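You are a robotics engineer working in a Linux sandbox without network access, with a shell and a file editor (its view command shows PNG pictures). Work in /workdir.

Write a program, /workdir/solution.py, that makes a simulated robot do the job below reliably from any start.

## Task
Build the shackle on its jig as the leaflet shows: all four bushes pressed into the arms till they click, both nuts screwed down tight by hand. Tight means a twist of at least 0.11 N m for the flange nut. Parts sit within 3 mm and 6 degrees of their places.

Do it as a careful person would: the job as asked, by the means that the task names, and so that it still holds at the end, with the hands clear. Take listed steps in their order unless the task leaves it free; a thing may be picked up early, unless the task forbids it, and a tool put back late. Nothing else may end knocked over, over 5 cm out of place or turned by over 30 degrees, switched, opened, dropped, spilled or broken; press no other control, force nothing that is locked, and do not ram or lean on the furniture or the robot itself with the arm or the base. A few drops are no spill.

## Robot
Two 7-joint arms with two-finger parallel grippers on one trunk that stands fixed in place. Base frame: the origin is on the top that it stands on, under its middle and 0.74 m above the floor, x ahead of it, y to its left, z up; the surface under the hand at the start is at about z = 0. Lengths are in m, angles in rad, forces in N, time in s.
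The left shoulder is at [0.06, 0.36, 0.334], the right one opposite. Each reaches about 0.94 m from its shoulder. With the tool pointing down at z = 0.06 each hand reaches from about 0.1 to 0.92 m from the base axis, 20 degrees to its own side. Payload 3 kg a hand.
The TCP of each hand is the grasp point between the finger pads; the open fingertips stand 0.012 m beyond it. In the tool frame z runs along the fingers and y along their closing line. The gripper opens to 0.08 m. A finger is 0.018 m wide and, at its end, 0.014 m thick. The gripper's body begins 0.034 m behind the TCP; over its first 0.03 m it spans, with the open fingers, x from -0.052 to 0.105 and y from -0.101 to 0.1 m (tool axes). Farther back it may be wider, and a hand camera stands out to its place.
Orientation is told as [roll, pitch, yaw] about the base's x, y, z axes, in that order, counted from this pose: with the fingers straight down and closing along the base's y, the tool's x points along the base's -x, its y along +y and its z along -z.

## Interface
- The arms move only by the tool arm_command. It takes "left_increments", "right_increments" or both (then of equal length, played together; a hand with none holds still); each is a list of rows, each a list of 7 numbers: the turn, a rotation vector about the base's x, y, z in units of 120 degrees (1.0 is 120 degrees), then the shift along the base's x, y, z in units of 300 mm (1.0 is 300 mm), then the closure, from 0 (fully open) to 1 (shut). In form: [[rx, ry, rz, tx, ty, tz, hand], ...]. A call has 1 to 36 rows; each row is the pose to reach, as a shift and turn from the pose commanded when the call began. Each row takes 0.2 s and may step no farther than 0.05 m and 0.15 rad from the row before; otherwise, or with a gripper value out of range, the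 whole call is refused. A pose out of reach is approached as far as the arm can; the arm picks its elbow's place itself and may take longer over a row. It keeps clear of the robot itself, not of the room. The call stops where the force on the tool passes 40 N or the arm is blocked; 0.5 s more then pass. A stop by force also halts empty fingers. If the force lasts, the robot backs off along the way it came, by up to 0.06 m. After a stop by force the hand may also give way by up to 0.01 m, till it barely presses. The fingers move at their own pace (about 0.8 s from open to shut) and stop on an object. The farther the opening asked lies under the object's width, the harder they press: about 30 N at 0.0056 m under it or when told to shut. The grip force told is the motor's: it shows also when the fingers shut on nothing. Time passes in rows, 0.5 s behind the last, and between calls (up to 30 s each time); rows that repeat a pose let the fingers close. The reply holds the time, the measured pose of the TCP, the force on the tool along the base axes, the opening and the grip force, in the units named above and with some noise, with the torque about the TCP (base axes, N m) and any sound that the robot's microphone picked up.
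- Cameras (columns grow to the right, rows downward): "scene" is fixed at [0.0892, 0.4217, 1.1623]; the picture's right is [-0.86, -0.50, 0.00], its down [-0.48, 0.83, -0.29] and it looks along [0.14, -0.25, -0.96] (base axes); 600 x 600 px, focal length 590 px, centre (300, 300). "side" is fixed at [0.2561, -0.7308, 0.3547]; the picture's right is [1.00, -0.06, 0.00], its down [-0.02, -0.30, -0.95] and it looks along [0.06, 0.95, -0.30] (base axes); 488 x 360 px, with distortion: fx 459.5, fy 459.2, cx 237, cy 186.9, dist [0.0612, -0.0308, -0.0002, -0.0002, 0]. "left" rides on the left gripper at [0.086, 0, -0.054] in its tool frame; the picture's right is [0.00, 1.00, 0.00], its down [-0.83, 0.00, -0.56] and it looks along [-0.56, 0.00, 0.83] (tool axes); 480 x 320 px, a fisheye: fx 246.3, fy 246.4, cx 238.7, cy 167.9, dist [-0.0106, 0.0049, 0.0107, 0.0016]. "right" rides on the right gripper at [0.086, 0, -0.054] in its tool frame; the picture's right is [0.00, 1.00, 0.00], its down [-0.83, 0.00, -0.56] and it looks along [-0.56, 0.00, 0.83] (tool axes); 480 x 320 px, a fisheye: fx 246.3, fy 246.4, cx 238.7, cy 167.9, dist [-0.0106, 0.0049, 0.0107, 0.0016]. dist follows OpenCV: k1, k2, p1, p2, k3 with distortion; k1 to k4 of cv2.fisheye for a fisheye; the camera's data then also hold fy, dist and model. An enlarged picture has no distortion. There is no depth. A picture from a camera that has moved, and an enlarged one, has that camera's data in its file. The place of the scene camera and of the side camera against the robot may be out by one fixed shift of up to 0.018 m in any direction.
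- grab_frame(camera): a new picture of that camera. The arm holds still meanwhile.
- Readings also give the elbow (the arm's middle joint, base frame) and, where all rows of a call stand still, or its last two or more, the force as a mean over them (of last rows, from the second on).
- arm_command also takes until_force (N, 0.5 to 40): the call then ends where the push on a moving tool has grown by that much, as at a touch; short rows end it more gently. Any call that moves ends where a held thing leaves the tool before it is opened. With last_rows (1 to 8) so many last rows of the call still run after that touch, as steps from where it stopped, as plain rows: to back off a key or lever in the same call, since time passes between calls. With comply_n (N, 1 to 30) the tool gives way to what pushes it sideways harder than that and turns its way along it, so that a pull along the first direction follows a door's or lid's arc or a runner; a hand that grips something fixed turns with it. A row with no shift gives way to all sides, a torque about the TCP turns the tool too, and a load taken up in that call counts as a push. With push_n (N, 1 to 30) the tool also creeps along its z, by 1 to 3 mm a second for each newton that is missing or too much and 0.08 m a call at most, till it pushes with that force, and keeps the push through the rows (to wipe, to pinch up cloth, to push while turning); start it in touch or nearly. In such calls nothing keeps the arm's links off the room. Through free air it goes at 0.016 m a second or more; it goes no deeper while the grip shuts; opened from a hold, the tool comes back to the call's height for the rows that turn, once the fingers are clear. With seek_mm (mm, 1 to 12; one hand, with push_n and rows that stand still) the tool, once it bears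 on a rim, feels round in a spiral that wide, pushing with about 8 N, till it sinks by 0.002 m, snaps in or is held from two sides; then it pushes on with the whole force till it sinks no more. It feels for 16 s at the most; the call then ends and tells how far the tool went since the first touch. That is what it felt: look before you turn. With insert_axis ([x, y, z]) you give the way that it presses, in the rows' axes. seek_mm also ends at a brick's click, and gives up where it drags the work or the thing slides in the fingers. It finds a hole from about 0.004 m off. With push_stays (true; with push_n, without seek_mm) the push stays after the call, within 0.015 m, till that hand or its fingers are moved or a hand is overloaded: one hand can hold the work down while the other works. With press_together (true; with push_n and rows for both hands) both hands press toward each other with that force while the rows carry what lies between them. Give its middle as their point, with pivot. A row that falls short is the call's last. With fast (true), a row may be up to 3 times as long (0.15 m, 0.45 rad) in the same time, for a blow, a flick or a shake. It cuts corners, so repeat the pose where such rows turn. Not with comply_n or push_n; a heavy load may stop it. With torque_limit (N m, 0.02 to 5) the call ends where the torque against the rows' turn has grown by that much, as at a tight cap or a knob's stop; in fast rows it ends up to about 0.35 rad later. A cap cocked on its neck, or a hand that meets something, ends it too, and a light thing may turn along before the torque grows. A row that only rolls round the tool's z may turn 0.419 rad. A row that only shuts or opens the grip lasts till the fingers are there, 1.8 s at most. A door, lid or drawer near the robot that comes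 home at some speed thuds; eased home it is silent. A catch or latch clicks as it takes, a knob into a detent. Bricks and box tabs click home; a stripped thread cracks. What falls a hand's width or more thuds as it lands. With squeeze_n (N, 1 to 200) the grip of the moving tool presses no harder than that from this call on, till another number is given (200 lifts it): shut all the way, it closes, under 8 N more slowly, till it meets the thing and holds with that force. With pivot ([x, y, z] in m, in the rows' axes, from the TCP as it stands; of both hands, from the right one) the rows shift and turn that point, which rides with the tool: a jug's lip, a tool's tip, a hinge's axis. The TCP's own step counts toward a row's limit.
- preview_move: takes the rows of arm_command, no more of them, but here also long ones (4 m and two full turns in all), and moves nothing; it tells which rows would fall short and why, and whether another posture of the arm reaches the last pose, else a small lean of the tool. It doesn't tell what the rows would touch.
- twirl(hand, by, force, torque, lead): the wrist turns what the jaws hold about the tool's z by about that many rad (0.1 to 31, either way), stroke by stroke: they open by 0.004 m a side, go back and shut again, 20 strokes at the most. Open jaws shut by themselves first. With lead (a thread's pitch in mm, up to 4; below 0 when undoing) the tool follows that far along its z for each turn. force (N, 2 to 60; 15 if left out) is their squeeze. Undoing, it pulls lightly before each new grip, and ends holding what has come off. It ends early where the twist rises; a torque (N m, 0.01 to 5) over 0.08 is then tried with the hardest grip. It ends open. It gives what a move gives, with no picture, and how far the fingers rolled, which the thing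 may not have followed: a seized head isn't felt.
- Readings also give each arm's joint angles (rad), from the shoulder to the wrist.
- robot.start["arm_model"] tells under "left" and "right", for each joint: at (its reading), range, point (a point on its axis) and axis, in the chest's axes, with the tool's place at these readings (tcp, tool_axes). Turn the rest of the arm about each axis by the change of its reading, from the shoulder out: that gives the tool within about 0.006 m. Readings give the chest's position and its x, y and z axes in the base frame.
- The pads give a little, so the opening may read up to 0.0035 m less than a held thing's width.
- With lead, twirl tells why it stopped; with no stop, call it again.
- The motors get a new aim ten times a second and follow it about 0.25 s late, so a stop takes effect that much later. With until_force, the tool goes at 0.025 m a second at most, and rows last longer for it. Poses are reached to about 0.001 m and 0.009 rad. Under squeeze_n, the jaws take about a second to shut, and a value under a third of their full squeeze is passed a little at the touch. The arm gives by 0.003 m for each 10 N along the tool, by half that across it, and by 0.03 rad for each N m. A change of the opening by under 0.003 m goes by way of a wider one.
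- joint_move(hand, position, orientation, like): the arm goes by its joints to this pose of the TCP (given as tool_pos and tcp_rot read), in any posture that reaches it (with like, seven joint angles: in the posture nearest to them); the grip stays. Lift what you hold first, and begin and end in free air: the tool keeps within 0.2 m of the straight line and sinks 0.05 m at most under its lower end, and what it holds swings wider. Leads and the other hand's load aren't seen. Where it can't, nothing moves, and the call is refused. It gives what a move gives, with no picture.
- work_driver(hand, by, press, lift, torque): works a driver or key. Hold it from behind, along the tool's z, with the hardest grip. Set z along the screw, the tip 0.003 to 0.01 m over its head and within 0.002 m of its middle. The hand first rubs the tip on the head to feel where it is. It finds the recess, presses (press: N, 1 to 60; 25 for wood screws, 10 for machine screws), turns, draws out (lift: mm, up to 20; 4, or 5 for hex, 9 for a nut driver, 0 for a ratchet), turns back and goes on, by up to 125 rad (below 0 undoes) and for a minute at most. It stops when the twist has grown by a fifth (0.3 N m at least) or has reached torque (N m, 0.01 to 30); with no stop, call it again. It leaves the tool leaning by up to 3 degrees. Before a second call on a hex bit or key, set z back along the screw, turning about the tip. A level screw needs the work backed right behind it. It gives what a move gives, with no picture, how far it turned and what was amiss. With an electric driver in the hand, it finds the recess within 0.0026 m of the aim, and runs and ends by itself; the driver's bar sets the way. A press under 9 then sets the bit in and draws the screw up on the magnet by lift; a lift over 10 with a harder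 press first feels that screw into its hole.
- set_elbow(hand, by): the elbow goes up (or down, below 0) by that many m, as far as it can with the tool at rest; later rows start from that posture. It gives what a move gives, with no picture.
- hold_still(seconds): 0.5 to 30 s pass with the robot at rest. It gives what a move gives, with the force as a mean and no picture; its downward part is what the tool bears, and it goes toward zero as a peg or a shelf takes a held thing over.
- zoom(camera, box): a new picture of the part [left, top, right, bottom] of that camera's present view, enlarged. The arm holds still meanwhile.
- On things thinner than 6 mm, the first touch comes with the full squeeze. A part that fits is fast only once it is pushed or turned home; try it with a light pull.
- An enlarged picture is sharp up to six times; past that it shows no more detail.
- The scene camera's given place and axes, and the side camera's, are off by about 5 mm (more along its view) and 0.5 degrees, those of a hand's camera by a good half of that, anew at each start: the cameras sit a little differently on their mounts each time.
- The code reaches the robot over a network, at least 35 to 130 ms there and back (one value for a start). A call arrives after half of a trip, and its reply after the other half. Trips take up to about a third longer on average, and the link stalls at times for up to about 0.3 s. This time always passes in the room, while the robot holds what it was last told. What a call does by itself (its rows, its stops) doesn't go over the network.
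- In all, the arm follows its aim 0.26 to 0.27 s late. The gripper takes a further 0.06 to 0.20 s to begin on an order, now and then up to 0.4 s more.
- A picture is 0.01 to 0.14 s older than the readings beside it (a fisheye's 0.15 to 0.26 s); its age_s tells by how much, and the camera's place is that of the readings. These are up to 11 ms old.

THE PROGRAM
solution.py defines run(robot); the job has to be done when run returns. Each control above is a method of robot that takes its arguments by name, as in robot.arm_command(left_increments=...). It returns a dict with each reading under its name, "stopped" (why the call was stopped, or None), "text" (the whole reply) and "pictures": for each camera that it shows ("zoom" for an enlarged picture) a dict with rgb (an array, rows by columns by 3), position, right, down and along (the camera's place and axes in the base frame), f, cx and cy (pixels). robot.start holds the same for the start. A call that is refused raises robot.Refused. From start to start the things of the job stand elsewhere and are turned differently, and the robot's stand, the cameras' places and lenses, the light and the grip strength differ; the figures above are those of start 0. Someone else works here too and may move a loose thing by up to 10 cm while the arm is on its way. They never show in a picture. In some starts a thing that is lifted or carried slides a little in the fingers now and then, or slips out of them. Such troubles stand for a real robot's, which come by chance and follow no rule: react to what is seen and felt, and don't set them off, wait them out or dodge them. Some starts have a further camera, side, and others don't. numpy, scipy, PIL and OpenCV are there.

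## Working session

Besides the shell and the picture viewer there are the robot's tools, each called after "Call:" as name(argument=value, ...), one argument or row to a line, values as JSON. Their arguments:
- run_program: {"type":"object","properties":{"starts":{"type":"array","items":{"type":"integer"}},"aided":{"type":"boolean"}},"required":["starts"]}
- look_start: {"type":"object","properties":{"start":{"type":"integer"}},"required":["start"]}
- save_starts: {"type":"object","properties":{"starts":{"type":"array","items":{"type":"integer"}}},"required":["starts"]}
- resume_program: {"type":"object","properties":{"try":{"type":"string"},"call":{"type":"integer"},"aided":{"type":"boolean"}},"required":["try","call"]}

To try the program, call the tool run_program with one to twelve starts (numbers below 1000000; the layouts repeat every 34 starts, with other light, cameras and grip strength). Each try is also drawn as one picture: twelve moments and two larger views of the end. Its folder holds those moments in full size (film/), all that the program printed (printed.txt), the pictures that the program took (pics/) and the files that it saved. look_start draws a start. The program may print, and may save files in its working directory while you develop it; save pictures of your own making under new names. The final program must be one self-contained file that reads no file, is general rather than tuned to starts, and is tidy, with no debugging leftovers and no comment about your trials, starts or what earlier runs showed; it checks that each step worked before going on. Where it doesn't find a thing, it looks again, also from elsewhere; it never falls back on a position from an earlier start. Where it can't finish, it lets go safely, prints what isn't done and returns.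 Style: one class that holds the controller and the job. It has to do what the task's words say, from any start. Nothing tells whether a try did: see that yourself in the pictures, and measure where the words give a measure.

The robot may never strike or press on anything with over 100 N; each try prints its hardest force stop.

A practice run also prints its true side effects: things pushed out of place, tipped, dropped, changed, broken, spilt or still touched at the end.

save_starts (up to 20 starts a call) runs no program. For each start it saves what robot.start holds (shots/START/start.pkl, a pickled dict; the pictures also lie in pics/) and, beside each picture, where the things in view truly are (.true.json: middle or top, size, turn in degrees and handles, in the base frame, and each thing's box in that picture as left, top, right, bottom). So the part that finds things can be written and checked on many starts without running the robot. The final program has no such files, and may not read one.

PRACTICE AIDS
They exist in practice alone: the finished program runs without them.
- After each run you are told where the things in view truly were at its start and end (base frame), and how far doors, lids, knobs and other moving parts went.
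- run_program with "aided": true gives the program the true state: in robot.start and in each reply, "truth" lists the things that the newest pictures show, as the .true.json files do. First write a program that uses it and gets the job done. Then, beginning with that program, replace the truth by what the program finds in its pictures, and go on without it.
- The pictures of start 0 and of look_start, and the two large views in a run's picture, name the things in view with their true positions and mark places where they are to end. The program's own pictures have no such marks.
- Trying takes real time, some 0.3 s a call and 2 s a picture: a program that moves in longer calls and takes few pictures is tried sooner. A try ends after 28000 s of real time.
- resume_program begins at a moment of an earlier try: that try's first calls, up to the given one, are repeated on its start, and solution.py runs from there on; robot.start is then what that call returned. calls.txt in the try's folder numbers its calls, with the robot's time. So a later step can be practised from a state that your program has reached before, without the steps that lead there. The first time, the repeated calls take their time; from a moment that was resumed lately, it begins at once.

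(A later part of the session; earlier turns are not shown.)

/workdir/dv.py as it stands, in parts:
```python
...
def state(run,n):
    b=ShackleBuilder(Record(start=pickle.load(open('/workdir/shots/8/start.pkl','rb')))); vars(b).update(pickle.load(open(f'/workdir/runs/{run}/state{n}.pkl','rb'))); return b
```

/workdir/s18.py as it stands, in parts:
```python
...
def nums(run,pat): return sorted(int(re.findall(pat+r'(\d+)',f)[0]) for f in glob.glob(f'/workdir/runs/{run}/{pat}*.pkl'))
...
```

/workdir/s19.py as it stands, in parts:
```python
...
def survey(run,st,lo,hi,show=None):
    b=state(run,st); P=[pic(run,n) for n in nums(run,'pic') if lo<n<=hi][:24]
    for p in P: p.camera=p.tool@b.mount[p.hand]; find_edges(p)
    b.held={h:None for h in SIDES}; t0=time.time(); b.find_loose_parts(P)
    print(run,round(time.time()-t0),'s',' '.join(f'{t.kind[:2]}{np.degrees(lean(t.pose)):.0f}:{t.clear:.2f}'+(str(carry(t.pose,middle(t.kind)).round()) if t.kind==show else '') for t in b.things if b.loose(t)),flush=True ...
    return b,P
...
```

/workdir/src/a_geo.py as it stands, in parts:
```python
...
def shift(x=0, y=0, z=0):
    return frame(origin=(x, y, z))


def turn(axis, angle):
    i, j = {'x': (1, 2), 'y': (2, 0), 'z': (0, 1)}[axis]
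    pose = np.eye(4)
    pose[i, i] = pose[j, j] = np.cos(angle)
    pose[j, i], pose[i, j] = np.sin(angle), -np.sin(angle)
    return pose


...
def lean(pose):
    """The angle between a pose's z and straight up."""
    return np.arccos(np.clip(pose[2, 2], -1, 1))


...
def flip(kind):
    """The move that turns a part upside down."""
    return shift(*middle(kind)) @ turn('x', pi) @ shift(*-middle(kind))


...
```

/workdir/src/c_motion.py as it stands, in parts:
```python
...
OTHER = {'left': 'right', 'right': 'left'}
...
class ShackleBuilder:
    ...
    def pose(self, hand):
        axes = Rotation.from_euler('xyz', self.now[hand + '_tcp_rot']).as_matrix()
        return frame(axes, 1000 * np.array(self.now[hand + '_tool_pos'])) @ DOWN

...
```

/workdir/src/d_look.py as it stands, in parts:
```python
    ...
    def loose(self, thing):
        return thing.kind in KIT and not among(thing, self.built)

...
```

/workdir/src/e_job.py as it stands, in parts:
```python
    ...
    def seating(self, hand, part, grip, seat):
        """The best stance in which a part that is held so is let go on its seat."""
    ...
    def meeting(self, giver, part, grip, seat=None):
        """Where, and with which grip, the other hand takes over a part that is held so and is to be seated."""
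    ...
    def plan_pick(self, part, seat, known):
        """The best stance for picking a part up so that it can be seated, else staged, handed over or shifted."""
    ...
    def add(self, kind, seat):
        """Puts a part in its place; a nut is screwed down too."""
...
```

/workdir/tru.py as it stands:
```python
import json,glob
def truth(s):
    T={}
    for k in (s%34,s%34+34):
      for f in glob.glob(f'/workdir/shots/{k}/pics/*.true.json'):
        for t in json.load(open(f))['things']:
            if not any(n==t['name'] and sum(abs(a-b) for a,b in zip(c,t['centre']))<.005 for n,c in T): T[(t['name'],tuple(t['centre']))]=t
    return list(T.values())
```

```bash
cd /workdir; sed -n 270,520p src/e_job.py; cat src/z_dev.py src/z_run.py
```

```text
            self.glide(hand, [shift(z=14) @ self.aim[hand]], pace=7)
        part = self.held[hand]
        if not (self.seating(hand, part, part, seat) or self.staging(hand, part, part)):
            meeting = self.meeting(hand, part, part, seat)
            if meeting:
                self.hand_over(hand, meeting)
        return self.holder()

    def in_the_way(self, part):
        """Whether a part lies where the shackle and the fingers need room."""
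        x, y, z = carry(inv(self.jig) @ part.pose, SHAPES[part.kind].skin).T
        return ((np.hypot(np.maximum(0, np.abs(x) - HALF_SPAN), y) < 34) & (z > 17)).any()

    def prods(self, point, obstacles, shorts, count):
        """So many of the best stances with a fingertip at a point, or that far short of it."""
        offers = [offer for short, (opening, roll, pitches) in product(shorts, PRODS)
                  for offer in touches(shift(*point), opening, pitches, 24 * len(shorts), roll, short)]
        return list(islice(merge(*(self.stances(hand, offers, obstacles, 60, True) for hand in SIDES), key=COST), count))

    def plan_slide(self, part, seat):
        """A stance with a fingertip on a part or behind it, and a clear way for both, best to where it can be gripped."""
        things, points = obstacles = self.obstacles(part)
        body, tall = carry(part.pose, SHAPES[part.kind].skin), cKDTree(points[points[:, 2] > 40, :2])
        top, centre = body[body[:, 2] > body[:, 2].max() - 1.5].mean(0), carry(part.pose, middle(part.kind))
        rolls, steps = part.kind not in LINKS and abs(part.pose[2, 2]) < 0.6, np.linspace(0, 1, 9)
        from_above, plans = self.prods(top, obstacles, (0, 7), 30), []
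        for heading in (spin[:3, 0] for spin in spins(24)):
            run_up = 20 - ((body - centre) @ heading).min()
            from_behind = self.prods(centre - run_up * heading, self.obstacles(), (0,), 4)
            for length, pushed in product((25, 45, 70, 100), (False, True)):
                way, stroke = length * heading, (length + 5 * pushed) * heading
                room = [gaps(body + (0, 0, 4) + step * way, things).min() for step in steps]
                stance = min(room) > min(room[0], 3) - 0.7 and next((
                    stance for stance in (from_behind if pushed else from_above)
                    if all(hand_room(shift(*step * stroke) @ stance.pose, stance.opening, *obstacles) > -1.5 for step in steps)
                    and self.postures(stance.hand, [shift(*stroke) @ stance.pose])[1][0] < 3), None)
                if stance:
                    beside = gaps((body + way) * (1, 1, 0) + (0, 0, 20), things).min()
                    cost = length / 3 + 100 * (pushed != rolls) - 3 * beside - min(150, tall.query((top + way)[:2])[0])
                    plans.append(Record(stance=stance, pushed=pushed, way=shift(*way), stroke=shift(*stroke), cost=cost))
        plans, start, known = sorted(plans, key=COST)[:10], part.pose, {}
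        for plan in plans:
            part.pose = plan.way @ start
            pick, part.pose = self.plan_pick(part, seat, known), start
            plan.cost += 30 * (pick.cost if pick else 20)
        return min(plans, key=COST, default=None)

    def slide(self, part, seat):
        """Draws or pushes a part that no hand can grip out into the open with a fingertip."""
        for _ in range(5):
            plan = self.plan_slide(part, seat)
            if not plan:
                break
            hand, over = plan.stance.hand, shift(z=10) @ plan.stance.pose
            self.opening[hand] = plan.stance.opening
            beyond = [plan.stroke @ plan.stance.pose, plan.stroke @ over @ shift(z=-50)]
            if self.arrive(hand, over @ shift(z=-50), plan.stance, beyond):
                self.confirm(hand, part, [])
                self.glide(hand, [over], pace=15)
                if plan.pushed and self.feel(hand, plan.stance.pose, 3, 3):
                    self.feel(hand, plan.stroke @ plan.stance.pose, 8, 2)
                elif not plan.pushed and not self.feel(hand, shift(z=-19) @ over, 2):
                    self.glide(hand, [plan.stroke @ self.aim[hand]], pace=1.5, push_n=3.5)
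                over = shift(z=10) @ self.pose(hand)
                self.glide(hand, [over, over @ shift(z=-50)], pace=12)
                self.find_loose_parts(self.photograph_table())
                return
        self.unsure, self.barred = True, []
        raise RuntimeError(f'no hand can get at the {part.kind}')

    def fetch(self, kind, seat):
        """Clears the jig and gets a part of a kind into a hand that can seat it; gives that hand's stance."""
        for _ in range(8):
            loose = [thing for thing in self.things if self.loose(thing)]
            parts = sorted((part for part in loose if part.kind == kind), key=lambda part: (
                not among(part, self.held.values()), part.clear < SEEN, not self.in_the_way(part),
                round(3 * lean(part.pose))))
            if not parts:
                self.unsure = True
                raise RuntimeError(f'no loose {kind} is to be seen')
            parts = parts[:1] if self.in_the_way(parts[0]) else parts
            strays = [part for part in loose if self.in_the_way(part) and part is not parts[0]]
            hand = self.bring(strays) if strays else self.bring(parts, seat)
            if not hand:
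                self.slide((strays or parts)[0], None if strays else seat)
                continue
            stance = not strays and self.seating(hand, self.held[hand], self.held[hand], seat)
            if stance:
                return stance
            self.put_down(hand)
        raise RuntimeError(f'the {kind} cannot be brought to the jig')

    def add(self, kind, seat):
        """Puts a part in its place; a nut is screwed down too."""
        stance = self.fetch(kind, seat)
        hand, part = stance.hand, self.held[stance.hand]
        try:
            stance = self.hover(stance)
            self.put_on(stance)
        except RuntimeError:
            if self.held[hand] or norm((self.pose(hand) @ inv(part.grasp) - seat)[:2, 3]) > 5:
                raise
            if kind != 'bush':
                self.retake(stance, part)
                raise
            self.unsure = False
        self.heard = ''
        if kind == 'nut':
            self.tighten(hand, seat)
        aside = (self.pose(hand) @ inv(part.grasp) - stance.seat)[:2, 3]
        part.pose = shift(*aside * (kind == 'arm')) @ stance.seat
        self.let_go(hand)
        if kind == 'bolt' and not self.stands(hand, part):
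            self.unsure = True
            raise RuntimeError('the bolt has not stayed in its socket')
        self.built.append(part)

    def stands(self, hand, bolt):
        """Whether a look from where the hand is, or one from higher up, shows a bolt upright in its socket."""
        for up in (0, 60):
            self.glide(hand, [shift(z=up) @ self.aim[hand]])
            seen = Record(kind='bolt', pose=bolt.pose)
            if self.inspect(hand, seen, []) and norm((seen.pose - bolt.pose)[:3, 3]) < 4:
                return True
        return False

    def centre_arm(self):
        """Shifts the newest arm so that its eyes are round about the bolts."""
        arm = [part for part in self.built if part.kind == 'arm'][-1]
        seat = self.jig @ shift(z=min(arm.pose[2, 3], (arm.pose @ shift(z=14))[2, 3]))
        hand = self.grab(arm, seat)
        if hand:
            seat = min((seat @ side for side in symmetries('arm')), key=lambda pose: apart(pose, arm.pose))
            for way in (1.5, -1.5, 0):
                self.feel(hand, shift(z=0.5) @ seat @ shift(way) @ arm.grasp, 8)
            self.let_go(hand)
            arm.pose = seat

    def press(self, seat):
        """Presses the newest bush home with two fingertips astride its bolt."""
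        offers = touches(seat @ shift(z=20), 15, (0, 48), 12)
        stance = self.best_stance(SIDES, offers, self.obstacles(self.built[-1]), 50)
        if not stance:
            self.barred = []
            raise RuntimeError('no hand can get at the bush to press it')
        hand, self.opening[stance.hand] = stance.hand, 15
        self.travel(hand, shift(z=90) @ stance.pose, stance)
        self.feel(hand, shift(z=16) @ stance.pose, 5, 5)
        self.feel(hand, shift(z=-6) @ stance.pose, 8)
        height = (self.pose(hand) - stance.pose)[2, 3]
        for force in (25, 36) if -4.5 < height < 6 else ():
            if 'snap' not in self.heard:
                self.feel(hand, shift(z=-16) @ stance.pose, force)
        self.glide(hand, [shift(z=90) @ stance.pose])
        if 'snap' in self.heard:
            return
        if height <= -4.5:
            self.built.pop()
            self.unsure = True
            raise RuntimeError('the bush is not on its bolt')
        self.centre_arm()
        raise RuntimeError('the bush has not clicked home')

    def twirl(self, hand, angle):
        """Screws the held nut on or back; gives why that stopped, if it did, and how far the fingers have rolled."""
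        self.call('twirl', hand=hand, by=angle, force=15, torque=TIGHT, lead=PITCH * np.sign(angle).item())
        self.reckon_anew(hand)
        return self.now['stopped'] or '', np.copysign(self.now['fingers rolled'], angle)

    def tighten(self, hand, seat):
        """Screws the held nut down till it bears on its bush and is tight; one that binds higher up is turned back."""
        start, turned = self.height(hand, seat), 0
        for _ in range(8):
            height = min(self.height(hand, seat), max(0, start - turned * PITCH / (2 * pi)) + 1)
            self.held[hand].grasp = shift(z=NUT_GRIP) @ DOWN
            self.set_opening(hand, max(self.width(hand), 19 + SLACK))
            self.feel(hand, frame(self.aim[hand][:3, :3], carry(seat, (0, 0, height + NUT_GRIP))), 4)
            reason, rolled = self.twirl(hand, 25)
            turned += rolled
            if 'nothing' in reason:
                break
            if 'torque asked for' in reason:
                if turned > THREAD or self.height(hand, seat) < 3:
                    return
                turned += self.twirl(hand, -6)[1]
        self.let_go(hand)
        self.unsure = True
        raise RuntimeError('the nut has not come tight')

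    def build_in(self, number):
        """Does one of the leaflet's steps, or what is left of it."""
        kind, x, z = STEPS[number]
        seat = self.jig @ shift(x, 0, z)
        if len(self.built) == number:
            self.add(kind, seat)
        if kind == 'bush':
            self.press(seat)

    def survey(self):
        for hand in SIDES:
            x, _, z = self.pose(hand)[:3, 3]
            self.glide(hand, [shift(min(0, 560 - x), 0, max(0, 380 - z)) @ self.pose(hand)])
        pictures = self.photograph_table()
        if len(pictures) < 16:
            raise RuntimeError('too little of the table has been seen')
        self.find_fixtures(pictures)
        self.calibrate(pictures, self.photograph_jig())
        self.find_loose_parts(pictures)

    def insist(self, step, *arguments):
        """Repeats a step till it works, with a new look at the table where things may have moved."""
        self.barred = []
        for left in reversed(range(10)):
            try:
                if self.unsure:
                    if self.holder():
                        self.put_down(self.holder())
                    self.find_loose_parts(self.photograph_table())
                return step(*arguments)
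            except RuntimeError as trouble:
                if not left:
                    raise
                print(f'Trying again: {trouble}.')

    def withdraw(self):
        """Sets down what is still held and takes both hands away."""
        for hand in sorted(SIDES, key=lambda hand: not self.held[hand]):
            for step in [self.put_down] * bool(self.held[hand]) + [self.park]:
                try:
                    step(hand)
                except RuntimeError as trouble:
                    print(f'While withdrawing: {trouble}.')

    def build(self):
        try:
            self.insist(self.survey)
            for number in range(len(STEPS)):
                self.insist(self.build_in, number)
            print('The shackle is built.')
        except RuntimeError as trouble:
            print(f'Given up, as {trouble}. Not built in:', ', '.join(step[0] for step in STEPS[len(self.built):]))
        self.withdraw()


def run(robot):
    ShackleBuilder(robot).build()


import pickle, time, os, re, traceback
np.set_printoptions(precision=2, suppress=True, linewidth=200)
CAP = 4500
LOG = open('log.txt', 'w'); COUNT = [0]; SHOTS = []
def say(*a):
    print(*a, file=LOG, flush=True)
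def ptxt(T):
    return f'{T[:3,3]} lean{np.degrees(lean(T)):.1f} yaw{np.degrees(np.arctan2(T[1,0],T[0,0])):.1f}'
def dtxt(T):
    a, b = difference(np.eye(4), T); return f'{a} {np.degrees(b).round(1)}'
class Spy:
    def __init__(s, r): s.r = r; s.start = r.start; s.Refused = r.Refused; s.text = open('texts.txt', 'w')
    def __getattr__(s, name):
        def f(**k):
            out = getattr(s.r, name)(**k); COUNT[0] += 1
            if name == 'arm_command' and out['time'] > CAP: raise KeyError('time cap')
            if name == 'preview_move':
                print(COUNT[0], name, out['text'][:300].replace('\n', ' ') if 'would fall' in out['text'] else 'ok', file=s.text, flush=True)
            elif name != 'zoom':
                h = 'left' if 'left_increments' in k or k.get('hand') == 'left' else 'right'
                extra = ' ; '.join(l for l in out['text'].split('\n') if not re.match(r'(left_|right_|time|chest|head pan|stops so far|\w+ joints allow)', l))
                opts = {a: (len(b) if 'incr' in a else b) for a, b in k.items()}
                print(COUNT[0], name, opts, out['time'], h, 1000 * np.array(out[h + '_tool_pos']), out[h + '_ft_force'], out[h + '_gripper_width'], extra, file=s.text, flush=True)
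            if 'truth' in out: s.truth = out['truth']
            return out
        return f
B = ShackleBuilder
def wrap(name, after):
    old = getattr(B, name)
    def new(self, *a, **k):
        before = [x.pose.copy() for x in a if hasattr(x, 'pose')], {h: p.grasp.copy() for h, p in self.held.items() if p}
        t = time.process_time()
        out = None
        try:
            out = old(self, *a, **k)
        finally:
            try: say(f'#{COUNT[0]} t{self.now["time"]:.0f} c{time.process_time()-t:.1f} {name}', after(self, out, before, *a))
            except Exception as e: say(f'#{COUNT[0]}', name, 'failed')
        return out
    setattr(B, name, new)
def keep(self, out, before, *a):
    d = {k: v for k, v in vars(out).items() if k in ('f', 'centre', 'hand', 'tool', 'width', 'camera')}
    d['png'] = cv2.imencode('.png', out.rgb)[1]; d['truth'] = getattr(self.robot, 'truth', None) if 'truth' in vars(self.robot) else None
    d['things'] = [dict(kind=t.kind, pose=self.pose(h) @ inv(t.grasp) if h else t.pose) for t in self.things for h in [next((h for h, p in self.held.items() if p is t), None)]]
    pickle.dump(d, open(f'pic{COUNT[0]}.pkl', 'wb'))
_look = B.look
def look(self, *a):
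    out = _look(self, *a); keep(self, out, None); return out
B.look = look
wrap('inspect', lambda s, o, b, h, part, pics: f'{part.kind} {ptxt(part.pose)} d{carry(part.pose,middle(part.kind))-carry(b[0][0],middle(part.kind))} clear{part.clear:.2f}')
wrap('check_grip', lambda s, o, b, h, *a: f'{dtxt(inv(s.held[h].grasp) @ b[1][h])} clear{s.held[h].clear:.2f}')
wrap('plan_pick', lambda s, o, b, part, *a: f'{o.hand} w{o.grip.width} tilt{np.degrees(lean(o.pose@DOWN)):.0f} rel{np.degrees(lean(o.grip.grasp@DOWN)):.0f} cost{o.cost:.2f}')
wrap('take', lambda s, o, b, h, part, *a: f'{part.kind} {o} {s.width(h):.1f}')
wrap('retake', lambda s, o, b, *a: f'{s.unsure}')
wrap('plan_slide', lambda s, o, b, *a: f'{o.stance.hand} {ptxt(o.stance.pose@DOWN)} open{o.stance.opening} pushed{o.pushed} way {o.way[:2,3]}')
wrap('slide', lambda s, o, b, *a: '')
wrap('put_on', lambda s, o, b, st: '')
wrap('put_down', lambda s, o, b, h: f'{s.pose(h)[:2,3]}')
wrap('centre_arm', lambda s, o, b: '')
wrap('hand_over', lambda s, o, b, *a: '')
wrap('press', lambda s, o, b, *a: re.findall(r'heard: \w+', s.heard))
wrap('calibrate', lambda s, o, b, *a: f'{ptxt(s.jig)} ' + ' '.join(dtxt(inv(MOUNT) @ m) for m in s.mount.values()))
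wrap('find_loose_parts', lambda s, o, b, *a: ' '.join(f'{t.kind[:2]}{np.degrees(lean(t.pose)):.0f}:{t.clear:.2f}' for t in s.things))
def checkpoint(b):
    pickle.dump({k: v for k, v in vars(b).items() if k not in ('robot', 'lookouts')}, open(f'state{COUNT[0]}.pkl', 'wb')); say(f'checkpoint {COUNT[0]}')
FIRST = [0]
_build_in, _feel, _twirl, _hover = B.build_in, B.feel, B.twirl, B.hover
def build_in(self, number):
    if number < FIRST[0]: return
    checkpoint(self)
    try: return _build_in(self, number)
    except RuntimeError as e:
        say(f'#{COUNT[0]} TROUBLE step {number}', e); raise
B.build_in = build_in
def feel(self, hand, goal, force, pace=1.2):
    out = _feel(self, hand, goal, force, pace)
    p = self.held[hand]; T = self.pose(hand) @ inv(p.grasp) if p else self.pose(hand)
    if not out: say(f'  #{COUNT[0]} touch{force}', (inv(self.jig) @ T)[:3, 3], 'miss', (self.pose(hand) - goal)[:3, 3])
    return out
B.feel = feel
wrap('twirl', lambda s, o, b, h, a: f'{(inv(s.jig) @ s.pose(h))[:3, 3]} {o}')
STRESS = os.path.exists('/workdir/stress.txt'); DROPPED = set()
def hover(self, stance):
    hand, part, n = stance.hand, self.held[stance.hand], len(self.built)
    rng = np.random.default_rng([n, int(abs(self.jig[1, 3]) * 1000)])
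    if STRESS and n not in DROPPED and rng.random() < float(open('/workdir/stress.txt').read()):
        DROPPED.add(n); r = rng.choice((0, 1, 1)) * rng.uniform(3, 60); a = rng.uniform(0, 7)
        off = shift(r * np.cos(a), r * np.sin(a), rng.uniform(0, 25))
        up = max(0, 115 - carry(stance.seat, SHAPES[part.kind].skin)[:, 2].min() - entry(part.kind, stance.seat) - 28) * (r > 0 and n > 0)
        if self.arrive(hand, off @ shift(z=entry(part.kind, stance.seat) + 28 + up - stance.height) @ stance.pose):
            say(f'#{COUNT[0]} DROP step {n} {part.kind}', off[:3, 3])
            self.opening[hand] = part.width + 30
            self.call('arm_command', **self.rows(hand, [self.aim[hand]] * 6))
            self.set_opening(hand, 0)
    return _hover(self, stance)
B.hover = hover
def builder(robot):
    spy = Spy(robot)
    if os.path.exists('/workdir/resume.pkl'):
        b = B.__new__(B); vars(b).update(pickle.load(open('/workdir/resume.pkl', 'rb'))); b.robot = spy
        for k,v in vars(B(Record(start=pickle.load(open('/workdir/shots/8/start.pkl','rb'))))).items(): vars(b).setdefault(k,v)
        COUNT[0] = int(open('/workdir/resume.txt').read()); FIRST[0] = len(b.built); b.survey = lambda: None
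        return b, True
    return B(spy), False
def run(robot):
    b, resumed = builder(robot)
    try: b.build()
    except Exception: say(traceback.format_exc()); print('CRASH')
    import resource
    print(b.now['time'], round(time.process_time()), resource.getrusage(resource.RUSAGE_SELF).ru_maxrss // 1024, 'MB')
```

```bash
cd /workdir; cat s24.py s19.py s18.py s27.py dv.py; ls runs | tail -35
```

```text
from s19 import *
import sys
for run in sys.argv[1:]:
    b=state(run,nums(run,'state')[0]); P=[pic(run,n) for n in nums(run,'pic')[:24]]
    for p in P: p.camera=p.tool@b.mount[p.hand]; find_edges(p)
    t0=time.time(); b.find_loose_parts(P)
    tr=[1000*np.array(t['centre']) for t in truth(int(run.split('start')[1]))]
    L=[t for t in b.things if b.loose(t)]
    err=[min(norm(carry(t.pose,middle(t.kind))-x) for x in tr) for t in L]
    print(run,round(time.time()-t0),'s',len(L),'maxerr',round(max(err),1),'minclear',[f'{t.kind}{np.degrees(lean(t.pose)):.0f}:{t.clear:.2f}' for t in sorted(L,key=lambda t:t.clear)[:2]],flush=True)
from s18 import *
def survey(run,st,lo,hi,show=None):
    b=state(run,st); P=[pic(run,n) for n in nums(run,'pic') if lo<n<=hi][:24]
    for p in P: p.camera=p.tool@b.mount[p.hand]; find_edges(p)
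    b.held={h:None for h in SIDES}; t0=time.time(); b.find_loose_parts(P)
    print(run,round(time.time()-t0),'s',' '.join(f'{t.kind[:2]}{np.degrees(lean(t.pose)):.0f}:{t.clear:.2f}'+(str(carry(t.pose,middle(t.kind)).round()) if t.kind==show else '') for t in b.things if b.loose(t)),flush=True)
    return b,P
if __name__=='__main__':
  survey('038_start93',183,117,165,'spacer'); survey('038_start90',nums('038_start90','state')[0],0,100,'spacer')
from dv import *
import re
def nums(run,pat): return sorted(int(re.findall(pat+r'(\d+)',f)[0]) for f in glob.glob(f'/workdir/runs/{run}/{pat}*.pkl'))
def rawpic(run,n):
    p=Record(**pickle.load(open(f'/workdir/runs/{run}/pic{n}.pkl','rb'))); p.rgb=cv2.imdecode(p.png,1); return p
if __name__=='__main__':
  for run in sorted(os.listdir('runs')):
    if run[:3] not in('035','037','038') or not nums(run,'state'): continue
    b=state(run,nums(run,'state')[0]); P=[rawpic(run,n) for n in nums(run,'pic')[:24]]; out=[]
    for p in P: p.camera=p.tool@b.mount[p.hand]; p.free=np.full((480,480),2,'u1'); p.field=np.zeros((480,480,2),'f4'); blank(p,fingers(p.width)+HAND_BODY[:1],p.tool,0)
    for t in b.things:
        if t.kind in LINKS+('jig',):
            pts=carry(t.pose,np.array([(x,0,middle(t.kind)[2]) for x in range(-35,36,10)])); C=[]
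            for p in P:
                px=project(p,carry(inv(p.camera),pts)); ok=sample(p.free,px)>0; C+=list(np.c_[sample(p.rgb,px),np.full(len(px),np.median(p.rgb))][ok])
            C=np.array(C,float); out.append(f'{t.kind[:2]} {np.median(C[:,:3],0).astype(int)} v{np.percentile(C[:,:3].max(1)/C[:,3],[20,80])} b/r{np.percentile(C[:,2]/(C[:,0]+1),[20,80])}' if t.kind!='jig' else f'ji v{np.percentile(C[:,:3].max(1)/C[:,3],[20,80])}')
    print(run[4:],' '.join(o for o in out if not o.startswith('ar')),[o for o in out if o.startswith('ar')][0])
from s18 import *
run='039_start111'
b=state(run,186); P=[pic(run,n) for n in nums(run,'pic') if 141<n<=186][:24]
T=[t for t in pic(run,500).things if t.kind=='bolt' and lean(t.pose)>1][0].pose
known=[t for t in b.things]
for p in P: blank(p,ROBOT,np.eye(4))
for t in known: explain(P,t)
V=showing(P,carry(T,middle('bolt')),25)
print(T,clearness('bolt',T,V),lies_at_rest('bolt',T,known),gaps(carry(T,SHAPES['bolt'].skin),known).min(), carry(T,SHAPES['bolt'].skin)[:,2].min())
r=refine('bolt',T,V,LOOSE,(3,2,1.5,1,1)); print(r.clear,r.pose[:3,3])
maps=edge_maps(P)
for way in TIPPED_PARTS+PERCHED_PARTS:
    if way.kind=='bolt':
        for i,(s,pose) in enumerate(scan(maps,'bolt',way.pose,way.heights,way.yaws,40)):
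            if norm(carry(pose,middle('bolt'))[:2]-carry(T,middle('bolt'))[:2])<15: print(round(np.degrees(lean(way.pose))),way.heights,i,round(s,2),pose[:3,3],pose[:3,2],lies_at_rest('bolt',pose,known),gaps(carry(pose,SHAPES['bolt'].skin),known).min())
ims=[]
for p in V[:4]:
    u,v=project(p,carry(inv(p.camera),carry(T,middle('bolt')))).astype(int)
    im=draw(p,[],480*2); im=np.pad(im,((400,400),(400,400),(0,0))); ims.append(im[v*2+400-200:v*2+400+200,u*2+400-200:u*2+400+200])
grid(ims,4)
import sys,pickle,time,glob,os
exec(''.join(open(f).read() for f in sorted(glob.glob('/workdir/src/[a-e]_*.py'))))
from tru import truth
np.set_printoptions(precision=2,suppress=True,linewidth=170)
def load(f):
    L=[Record(**p) for p in pickle.load(open(f,'rb'))]
    for p in L: find_edges(p)
    return L
def draw(p,things,S=480,crop=None):
    im=p.rgb[:,:,::-1].copy(); k=S/480
    im=cv2.resize(im,None,fx=k,fy=k,interpolation=cv2.INTER_CUBIC)
    for t in things:
        T=inv(p.camera)@t.pose; E=outline(SHAPES[t.kind],p,T)
        for u,v in (project(p,carry(T,E[:,:3]))+.5)*k-.5:
            cv2.circle(im,(int(u*16),int(v*16)),12,(0,255,0) if t.kind!='nut' else (255,0,255),-1,cv2.LINE_AA,4)
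    return im
def grid(ims,n,f='/workdir/v/a.png'):
    while len(ims)%n: ims.append(0*ims[0])
    cv2.imwrite(f,np.vstack([np.hstack(ims[i:i+n]) for i in range(0,len(ims),n)]))
def yaw(T): return np.degrees(np.arctan2(T[1,0],T[0,0]))
def pic(run,n):
    d=pickle.load(open(f'/workdir/runs/{run}/pic{n}.pkl','rb')); p=Record(**d); p.rgb=cv2.imdecode(p.png,1); find_edges(p); p.things=[Record(**t) for t in p.things]; return p
def state(run,n):
    b=ShackleBuilder(Record(start=pickle.load(open('/workdir/shots/8/start.pkl','rb')))); vars(b).update(pickle.load(open(f'/workdir/runs/{run}/state{n}.pkl','rb'))); return b
035_start53
035_start61
035_start64
035_start68
036_start8
037_start49
037_start53
037_start69
037_start70
037_start71
037_start84
037_start85
037_start86
037_start88
037_start89
038_start100
038_start101
038_start75
038_start89
038_start90
038_start92
038_start93
038_start94
038_start97
038_start99
039_start106
039_start107
039_start108
039_start110
039_start111
039_start113
039_start114
039_start125
039_start130
039_start135
```

```bash
cd /workdir; (python s24.py 037_start{49,53,69,70,71,84,85,86,88} > /tmp/r1.txt 2>&1 &) ; python s24.py 038_start{100,101,75,89,90,92,93,94,97,99} 2>&1; sleep 5; cat /tmp/r1.txt
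```

```text
038_start100 11 s 11 maxerr 0.8 minclear ['bolt95:0.40', 'bolt0:0.50']
038_start101 9 s 11 maxerr 1.2 minclear ['bolt0:0.52', 'arm0:0.52']
038_start75 25 s 11 maxerr 1.3 minclear ['bolt94:0.33', 'nut44:0.39']
038_start89 8 s 11 maxerr 0.9 minclear ['bolt0:0.50', 'bolt0:0.51']
038_start90 12 s 11 maxerr 1.3 minclear ['bolt0:0.42', 'bush0:0.54']
038_start92 11 s 11 maxerr 1.1 minclear ['bolt0:0.42', 'nut0:0.51']
038_start93 8 s 11 maxerr 1.0 minclear ['bolt0:0.50', 'bush0:0.54']
038_start94 12 s 11 maxerr 1.0 minclear ['bolt0:0.44', 'bolt0:0.51']
038_start97 13 s 11 maxerr 0.9 minclear ['nut45:0.47', 'bush0:0.48']
038_start99 13 s 11 maxerr 1.1 minclear ['bolt0:0.45', 'bush0:0.53']
037_start49 24 s 11 maxerr 0.7 minclear ['bolt0:0.47', 'bolt0:0.47']
037_start53 13 s 11 maxerr 1.2 minclear ['bush88:0.43', 'arm0:0.56']
037_start69 9 s 11 maxerr 0.9 minclear ['bolt0:0.49', 'bolt0:0.50']
037_start70 9 s 11 maxerr 1.3 minclear ['nut0:0.48', 'bolt0:0.52']
037_start71 14 s 11 maxerr 1.1 minclear ['bush66:0.50', 'bolt0:0.51']
037_start84 11 s 11 maxerr 1.7 minclear ['bush0:0.45', 'nut44:0.47']
037_start85 8 s 11 maxerr 1.2 minclear ['bolt0:0.54', 'bolt0:0.57']
037_start86 8 s 11 maxerr 1.0 minclear ['bush0:0.52', 'bolt0:0.53']
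037_start88 27 s 11 maxerr 0.8 minclear ['bolt97:0.28', 'bush0:0.53']
```

```bash
cd /workdir; cat > s29.py <<'E'
from s19 import *
survey('039_start111',186,141,186,'bolt')
print(nums('039_start108','state'))
st=[n for n in nums('039_start108','state') if n<=546][-1]
survey('039_start108',st,502,546,'bush')
print(nums('039_start107','state'))
E
python s29.py; grep -n "TROUBLE\|DROP" runs/039_start108/log.txt | head -20;  grep -n "TROUBLE\|DROP" runs/039_start107/log.txt | head
```

```text
039_start111 29 s sp1:0.63 ar0:0.59 ar0:0.53 nu0:0.76 bu0:0.64 bu0:0.63 bu0:0.62 nu0:0.59 bu0:0.50 bo0:0.45[488. 405.  46.] bo95:0.32[320.  12.  24.]
[92, 153, 187, 238, 283, 316, 383, 412, 436, 462, 546, 594, 627, 659, 691, 724, 756, 788, 820]
039_start108 10 s nu0:0.66 nu0:0.60 bu180:0.53[ 230. -587.   10.] bu66:0.61[ 490. -114.   13.]
[94, 191, 221, 252, 319, 349, 388, 422, 459, 546, 615, 673, 730, 758, 787, 816, 848, 877, 906]
10:#107 DROP step 0 bolt [-19.52  37.87  24.97]
11:#109 TROUBLE step 0 the bolt has slipped out of the fingers
77:#334 TROUBLE step 4 the bush has slipped out of the fingers
121:#502 TROUBLE step 7 the bush is not on its bolt
144:#594 TROUBLE step 7 the bush does not go on
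160:#627 TROUBLE step 7 the bush does not go on
176:#659 TROUBLE step 7 the bush does not go on
192:#691 TROUBLE step 7 the bush does not go on
208:#724 TROUBLE step 7 the bush does not go on
224:#756 TROUBLE step 7 the bush does not go on
240:#788 TROUBLE step 7 the bush does not go on
256:#820 TROUBLE step 7 the bush does not go on
272:#852 TROUBLE step 7 the bush does not go on
19:#141 DROP step 0 bolt [-10.67  11.01   4.25]
20:#143 TROUBLE step 0 the bolt has slipped out of the fingers
52:#267 DROP step 2 arm [54.9   4.46  6.15]
53:#269 TROUBLE step 2 the arm has slipped out of the fingers
131:#562 DROP step 7 bush [ 5.36  6.55 20.72]
132:#564 TROUBLE step 7 the bush has slipped out of the fingers
139:#627 TROUBLE step 7 the bush is not where it was
161:#730 TROUBLE step 7 the bush has not clicked home
174:#758 TROUBLE step 7 the bush has not clicked home
187:#787 TROUBLE step 7 the bush has not clicked home
```

```bash
cd /workdir; sed -n 100,132p runs/039_start107/log.txt | cut -c1-220; cat s28.py | head -30
```

```text
#459 t685 c0.9 plan_pick right w22.1 tilt0 rel0 cost1.97
#459 t685 c1.4 plan_pick right w22.1 tilt0 rel0 cost2.15
#459 t685 c0.8 plan_pick right w22.1 tilt0 rel0 cost1.78
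#459 plan_pick failed
#459 plan_pick failed
#459 t685 c1.4 plan_pick right w22.1 tilt0 rel0 cost2.15
#459 plan_pick failed
#459 plan_pick failed
#459 t685 c0.8 plan_pick right w22.1 tilt0 rel0 cost1.51
#459 t685 c1.6 plan_pick right w22.1 tilt0 rel0 cost2.32
#459 t685 c52.8 plan_slide right [448.42   8.56  27.58] lean0.0 yaw37.5 open0 pushedFalse way [-21.65 -12.5 ]
#464 t728 c0.2 inspect arm [448.81   8.67   0.03] lean0.0 yaw98.6 d[0.39 0.11 0.03] clear0.40
  #466 touch2 [   9.79 -148.43   26.2 ] miss [0.08 0.84 7.62]
#519 t788 c7.1 find_loose_parts ji0:0.70 le63:0.55 sp0:0.48 bo0:0.48 bo0:0.46 bo0:0.46 sp0:0.28 ar0:0.38 bu0:0.45 bu0:0.45 ar0:0.60 nu0:0.75 nu0:0.62 bu0:0.59 bu0:0.58
#519 t788 c65.4 slide 
#519 t788 c1.0 plan_pick right w22.1 tilt0 rel0 cost2.15
#524 t804 c0.2 inspect arm [429.1   -1.36   0.05] lean0.0 yaw98.9 d[0.05 0.28 0.05] clear0.35
#524 t804 c0.9 plan_pick right w22.1 tilt0 rel0 cost1.30
#528 t809 c0.2 inspect arm [428.95  -1.53   0.08] lean0.1 yaw98.9 d[-0.15 -0.17  0.04] clear0.35
#528 t809 c1.0 plan_pick right w22.1 tilt0 rel0 cost1.29
#534 t816 c0.0 take arm True 22.3
#539 t824 c0.5 check_grip [ 0.26 -0.21 -0.15] [ 0.   0.7 -0. ] clear0.24
  #544 touch4 [ 0.09 -0.24 69.1 ] miss [ 0.24  0.03 13.13]
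#544 t832 c0.1 put_on 
checkpoint 546
#546 t835 c4.7 plan_pick right w30 tilt10 rel10 cost2.81
#550 t847 c0.3 inspect bush [217.68 318.43   0.  ] lean0.0 yaw0.0 d[0.35 0.7  0.  ] clear0.55
#550 t847 c4.6 plan_pick right w30 tilt10 rel10 cost2.05
#554 t856 c0.1 inspect bush [217.71 318.41   0.  ] lean0.0 yaw0.0 d[ 0.03 -0.02  0.  ] clear0.49
#554 t856 c4.4 plan_pick right w30 tilt10 rel10 cost2.06
#558 t865 c0.0 take bush True 28.2
#562 DROP step 7 bush [ 5.36  6.55 20.72]
#564 TROUBLE step 7 the bush has slipped out of the fingers
from s18 import *
def votes(pose,pictures):
    v=0;R=[]
    for picture, x in product(pictures, ENDS):
        placed = inv(picture.camera) @ pose
        way = inv(placed)[:3, 3] - (x, 0, 7)
        pixels = project(picture, carry(placed, rim(tube(13.7, 0, 14, x), 14 * (way[2] > 0), 2)[:, :3]))
        red, _, blue = sample(picture.rgb, pixels)[sample(picture.free, pixels) > 0].T
        v += (way[2] / norm(way)) ** 3 * ((blue > 1.6 * red) - 0.6).sum()
        if len(red)>5: R.append((round(way[2]/norm(way),2),round(np.median(blue/(red+.5)),2)))
    return round(v,1),np.array(R).tolist()
A=[]
for run in sorted(os.listdir('runs')):
    if run[:3] not in('037','038','039'): continue
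    for l in open(f'runs/{run}/log.txt'):
        if 'inspect arm' in l or 'check_grip' in l:
            n=int(l.split()[0][1:])
            if not os.path.exists(f'runs/{run}/pic{n}.pkl'): continue
            p=pic(run,n); c=lambda t:np.abs(project(p,carry(inv(p.camera),carry(t.pose,middle(t.kind))))-240).max()
            t=min((t for t in p.things if t.kind in KIT),key=c if 'inspect' in l else lambda t:norm(carry(t.pose,middle(t.kind))-p.tool[:3,3]))
            if t.kind!='arm': continue
            pose=fit_closely('arm',t.pose,[p]).pose if 'inspect' in l else t.pose
            v,R=votes(pose,[p]); A.append((v,run,n,l.split()[3],round(np.degrees(lean(pose))),R))
A.sort(key=lambda a:-a[0]); print(len(A))
for a in A[:42]: print(a)
```

```bash
cd /workdir; cat > s30.py <<'E'
from s18 import *
b=state('039_start107',459)
seat=b.jig@shift(0,0,68)
arm=[t for t in b.things if t.kind=='arm' and b.loose(t)]
print([ (t.pose[:3,3],lean(t.pose)) for t in arm], len(b.built))
rng=np.random.default_rng(0)
for x,y,a in ((429,-1.5,99),(300,-250,10),(500,300,60),(250,330,130)):
    p=arm[0]; p.pose=shift(x,y)@turn('z',radians(a))@flip('arm')
    t0=time.time(); known={}
    pick=b.plan_pick(p,seat,known)
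    print((x,y,a),round(time.time()-t0,1),'s',None if not pick else (pick.hand,pick.grip.width,round(pick.cost,2),pick.grip.grasp[:3,3],pick.grip.grasp[:3,2]),[(k[0],k[1]) for k,v in known.items() if v][:3])
    if pick:
        p.grasp,p.width=pick.grip.grasp,pick.grip.width; b.held[pick.hand]=p
        m=b.meeting(pick.hand,p,p,seat)
        if m:
            print('  meet',m.grip.grasp[:3,3],m.grip.grasp[:3,2],m.grip.width,round(m.grip.room,1),[s.pose[:3,3] for s in m.stances], 'seating', bool(b.seating(OTHER[pick.hand],p,m.grip,seat)))
        b.held[pick.hand]=None
E
python s30.py
```

```text
[(array([448.42,   8.56,   0.  ]), np.float64(0.0))] 6
(429, -1.5, 99) 3.3 s ('right', 22.1, np.float64(2.15), array([ 9., -0., -3.]), array([0., 0., 1.])) [('meeting', 'right')]
  meet [-20.   0.  14.] [ 0.  0. -1.] 22.1 11.0 [array([450.,   0., 200.]), array([447.11,  17.  , 171.14])] seating True
(300, -250, 10) 0.9 s None []
(500, 300, 60) 0.6 s None []
(250, 330, 130) 1.0 s None []
```

```bash
cd /workdir; sed -i 's/^for x,y,a in .*/spots=[s[:2,3] for h in SIDES for _,s in b.free_spots(h,arm[0])[:4]]\nfor x,y,a in [(*s,rng.uniform(0,360)) for s in spots]:/' s30.py; python s30.py; python - <<'E'
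import sys; sys.path.insert(0,'/workdir')
from s18 import *
b=state('039_start107',459)
print([(t.kind,t.pose[:2,3].round()) for t in b.things])
E
```

```text
[(array([448.42,   8.56,   0.  ]), np.float64(0.0))] 6
(np.float64(380.0), np.float64(480.0), 229.30620743572354) 1.6 s ('left', 22.1, np.float64(1.68), array([-9.,  0.,  0.]), array([-0., -0.,  1.])) [('meeting', 'left')]
  meet [20. -0. 14.] [-0.  0. -1.] 22.1 9.5 [array([450.,   0., 200.]), array([452.89, -14.  , 171.14])] seating True
(np.float64(500.0), np.float64(480.0), 97.12321695499331) 1.5 s ('left', 22.1, np.float64(1.26), array([ 9., -0.,  0.]), array([-0., -0.,  1.])) [('meeting', 'left')]
  meet [-20.   0.  14.] [ 0.  0. -1.] 22.1 9.5 [array([450.,   0., 200.]), array([452.89, -14.  , 171.14])] seating True
(np.float64(290.0), np.float64(480.0), 14.750468617030087) 1.5 s ('left', 22.1, np.float64(2.13), array([12.42, -0.  , -2.4 ]), array([-0.34,  0.  ,  0.94])) [('meeting', 'left')]
  meet [-20.   0.  14.] [ 0.  0. -1.] 22.1 10.7 [array([450.,   0., 200.]), array([438.  , -21.78, 173.51])] seating True
(np.float64(380.0), np.float64(-480.0), 5.949948790270474) 1.3 s ('right', 22.1, np.float64(1.67), array([ 9., -0.,  0.]), array([0., 0., 1.])) [('meeting', 'right')]
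  meet [-20.   0.  14.] [ 0.  0. -1.] 22.1 9.5 [array([450.,  -0., 200.]), array([447.11,  14.  , 171.14])] seating True
(np.float64(410.0), np.float64(-480.0), 292.77728611209807) 1.6 s ('right', 22.1, np.float64(1.32), array([ 9., -0.,  0.]), array([-0., -0.,  1.])) [('meeting', 'right')]
  meet [-20.   0.  14.] [ 0.  0. -1.] 22.1 9.5 [array([450.,  -0., 200.]), array([447.11,  14.  , 171.14])] seating True
(np.float64(500.0), np.float64(-480.0), 328.5920078199798) 1.7 s ('right', 22.1, np.float64(1.26), array([ 9., -0.,  0.]), array([-0., -0.,  1.])) [('meeting', 'right')]
  meet [-20.   0.  14.] [ 0.  0. -1.] 22.1 9.5 [array([450.,  -0., 200.]), array([447.11,  14.  , 171.14])] seating True
(np.float64(320.0), np.float64(-480.0), 218.38887927618475) 1.3 s ('right', 22.1, np.float64(2.18), array([-12.42,   0.  ,  -2.4 ]), array([ 0.34, -0.  ,  0.94])) [('meeting', 'right')]
  meet [20. -0. 14.] [-0.  0. -1.] 22.1 10.7 [array([450.,   0., 200.]), array([447.15,  21.78, 171.06])] seating True
(np.float64(230.0), np.float64(-480.0), 262.6187619542394) 1.6 s ('right', 22.1, np.float64(4.63), array([12.42, -0.  , -2.4 ]), array([-0.34,  0.  ,  0.94])) [('meeting', 'right')]
  meet [-20.   0.  14.] [ 0.  0. -1.] 22.1 10.7 [array([450.,   0., 200.]), array([447.15,  21.78, 171.06])] seating True
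[('jig', array([300.,  -0.])), ('leaflet', array([518., 114.])), ('spacer board', array([ 357., -246.])), ('bolt board', array([351., 271.])), ('bolt', array([300., -55.])), ('bolt', array([300.,  55.])), ('spacer', array([300.,  -0.])), ('arm', array([300.,  -1.])), ('arm', array([448.,   9.])), ('nut', array([ 246., -228.])), ('nut', array([442.,  95.])), ('bush', array([300., -55.])), ('bush', array([300.,  55.])), ('bush', array([217., 318.])), ('bush', array([159., 246.]))]
```

```bash
cd /workdir; cat src/[a-e]_*.py > /tmp/final.py; python -m pyflakes /tmp/final.py; awk 'length>120 {print FILENAME": "FNR": "length}' src/[a-e]_*.py; wc /tmp/final.py; python - <<'E'
import re,ast
s=open('/tmp/final.py').read()
t=ast.parse(s)
names=[n.name for n in ast.walk(t) if isinstance(n,ast.FunctionDef)]+[x.id for n in t.body if isinstance(n,ast.Assign) for tg in n.targets for x in ast.walk(tg) if isinstance(x,ast.Name)]
for n in names:
    if len(re.findall(r'\b'+n+r'\b',s))<2: print('unused',n)
E
```

```text
src/a_geo.py: 168: 122
src/a_geo.py: 194: 122
src/a_geo.py: 238: 121
src/b_vision.py: 359: 121
src/b_vision.py: 389: 124
src/c_motion.py: 11: 121
src/c_motion.py: 138: 121
src/c_motion.py: 201: 126
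src/c_motion.py: 288: 122
src/d_look.py: 46: 121
src/e_job.py: 56: 121
src/e_job.py: 287: 121
src/e_job.py: 290: 122
src/e_job.py: 304: 127
src/e_job.py: 309: 121
 1776 11673 94328 /tmp/final.py
unused spin_of
unused run
unused __init__
python3.13: No module named pyflakes
```

```bash
cd /workdir; cat ed.py; awk 'length>120 {print FILENAME": "FNR": "$0}' src/[a-e]_*.py; cat > lint.py <<'E'
import ast,sys,builtins,symtable,re
s=open(sys.argv[1]).read(); t=ast.parse(s)
top=symtable.symtable(s,'x','exec'); G={x.get_name() for x in top.get_symbols() if x.is_assigned() or x.is_imported() or x.is_namespace()}
used=set()
def walk(tb):
    for x in tb.get_symbols():
        if x.is_referenced() and (x.is_global() or tb is top):
            used.add(x.get_name())
            if x.get_name() not in G and not hasattr(builtins,x.get_name()): print('undefined',x.get_name(),'in',tb.get_name())
    for c in tb.get_children(): walk(c)
walk(top)
print('unused globals',G-used)
for f in ast.walk(t):
    if isinstance(f,ast.FunctionDef):
        st={n.id for n in ast.walk(f) if isinstance(n,ast.Name) and isinstance(n.ctx,ast.Store)}|{a.arg for a in f.args.args}
        ld={n.id for n in ast.walk(f) if isinstance(n,ast.Name) and isinstance(n.ctx,ast.Load)}
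        if st-ld-{'_','self'}: print('unused in',f.name,st-ld-{'_','self'})
        if len(re.findall(r'\b'+f.name+r'\b',s))<2: print('never called',f.name)
meth={f.name for c in t.body if isinstance(c,ast.ClassDef) for f in c.body if isinstance(f,ast.FunctionDef)}
attrs={n.attr for n in ast.walk(t) if isinstance(n,ast.Attribute) and isinstance(n.value,ast.Name) and n.value.id=='self' and isinstance(n.ctx,ast.Store)}
for n in ast.walk(t):
    if isinstance(n,ast.Attribute) and isinstance(n.value,ast.Name) and n.value.id=='self' and n.attr not in meth|attrs: print('unknown self.',n.attr)
print('long',[i+1 for i,l in enumerate(s.split('\n')) if len(l)>120], 'lines', s.count('\n'))
E
python lint.py /tmp/final.py
```

```text
def sub(f,a,b):
    f='/workdir/src/'+f; s=open(f).read(); assert s.count(a)==1,(f,a,s.count(a)); open(f,'w').write(s.replace(a,b))
def cut(f,a,b,new):
    f='/workdir/src/'+f; s=open(f).read(); i=s.index(a); j=s.index(b,i); open(f,'w').write(s[:i]+new+s[j:])
src/a_geo.py: 168: PAD_EDGES = (((8.75, 9.4, -5), (8.75, 9.4, 8)), ((8.75, 0.5, 9.7), (8.75, 8.5, 9.7)), ((-8, 8.35, -5.3), (8, 8.35, -5.3)),
src/a_geo.py: 194: KEEP_OUT = [tube(radius, low, high, 60, y) for y in (-360, 360) for radius, low, high in ((100, 45, 105), (88, 105, 340))]
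src/a_geo.py: 238:     tips = carry(pose, list(product((-PAD_HALF, PAD_HALF), np.outer((-1, 1), opening / 2 + np.array((0, 7, 15))).ravel(),
src/b_vision.py: 359:     """Ways for a part to lie: tilted and rolled by so many degrees, on these heights, turned in steps through a span."""
src/b_vision.py: 389:         own = {'arm': blue > 1.25 * red, 'spacer': green < 0.5 * np.median(picture.rgb[::8, ::8]), 'nut': blue < 0.55 * red}
src/c_motion.py: 11: STEPS = [(kind, x, z) for kind, z in (('bolt', 12), ('arm', 24), ('bush', 26), ('spacer', 46), ('arm', 68), ('bush', 70),
src/c_motion.py: 138:             offers = [offer for offer in offers if (np.abs(offer.pose - barred.pose)[:3] > (0.13, 0.13, 0.13, 12)).any()]
src/c_motion.py: 201:         self.aim[hand] = frame(Rotation.from_rotvec(gains[1] * twist).as_matrix() @ aim[:3, :3], aim[:3, 3] + gains[0] * miss)
src/c_motion.py: 288:             route = next((route for route in islice(self.routes(hand, goal), 40) if self.allows(hand, [*route, *onward])),
src/d_look.py: 46:                             for kinds in (PLATES[1:], PLATES[:0:-1])), key=lambda pair: sum(each.clear for each in pair))
src/e_job.py: 56:         giving = carry(grasp, np.vstack([HAND_SKIN, skin(fingers(grip.width), 5), skin(fingers(grip.width + SLACK), 5)]))
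src/e_job.py: 287:         return list(islice(merge(*(self.stances(hand, offers, obstacles, 60, True) for hand in SIDES), key=COST), count))
src/e_job.py: 290:         """A stance with a fingertip on a part or behind it, and a clear way for both, best to where it can be gripped."""
src/e_job.py: 304:                     if all(hand_room(shift(*step * stroke) @ stance.pose, stance.opening, *obstacles) > -1.5 for step in steps)
src/e_job.py: 309:                     plans.append(Record(stance=stance, pushed=pushed, way=shift(*way), stroke=shift(*stroke), cost=cost))
unused globals {'spin_of', 'run'}
never called spin_of
never called run
never called __init__
unused in staging {'seat'}
unused in shifting {'seat'}
long [168, 194, 238, 721, 751, 846, 973, 1036, 1123, 1199, 1317, 1548, 1551, 1565, 1570] lines 1776
```

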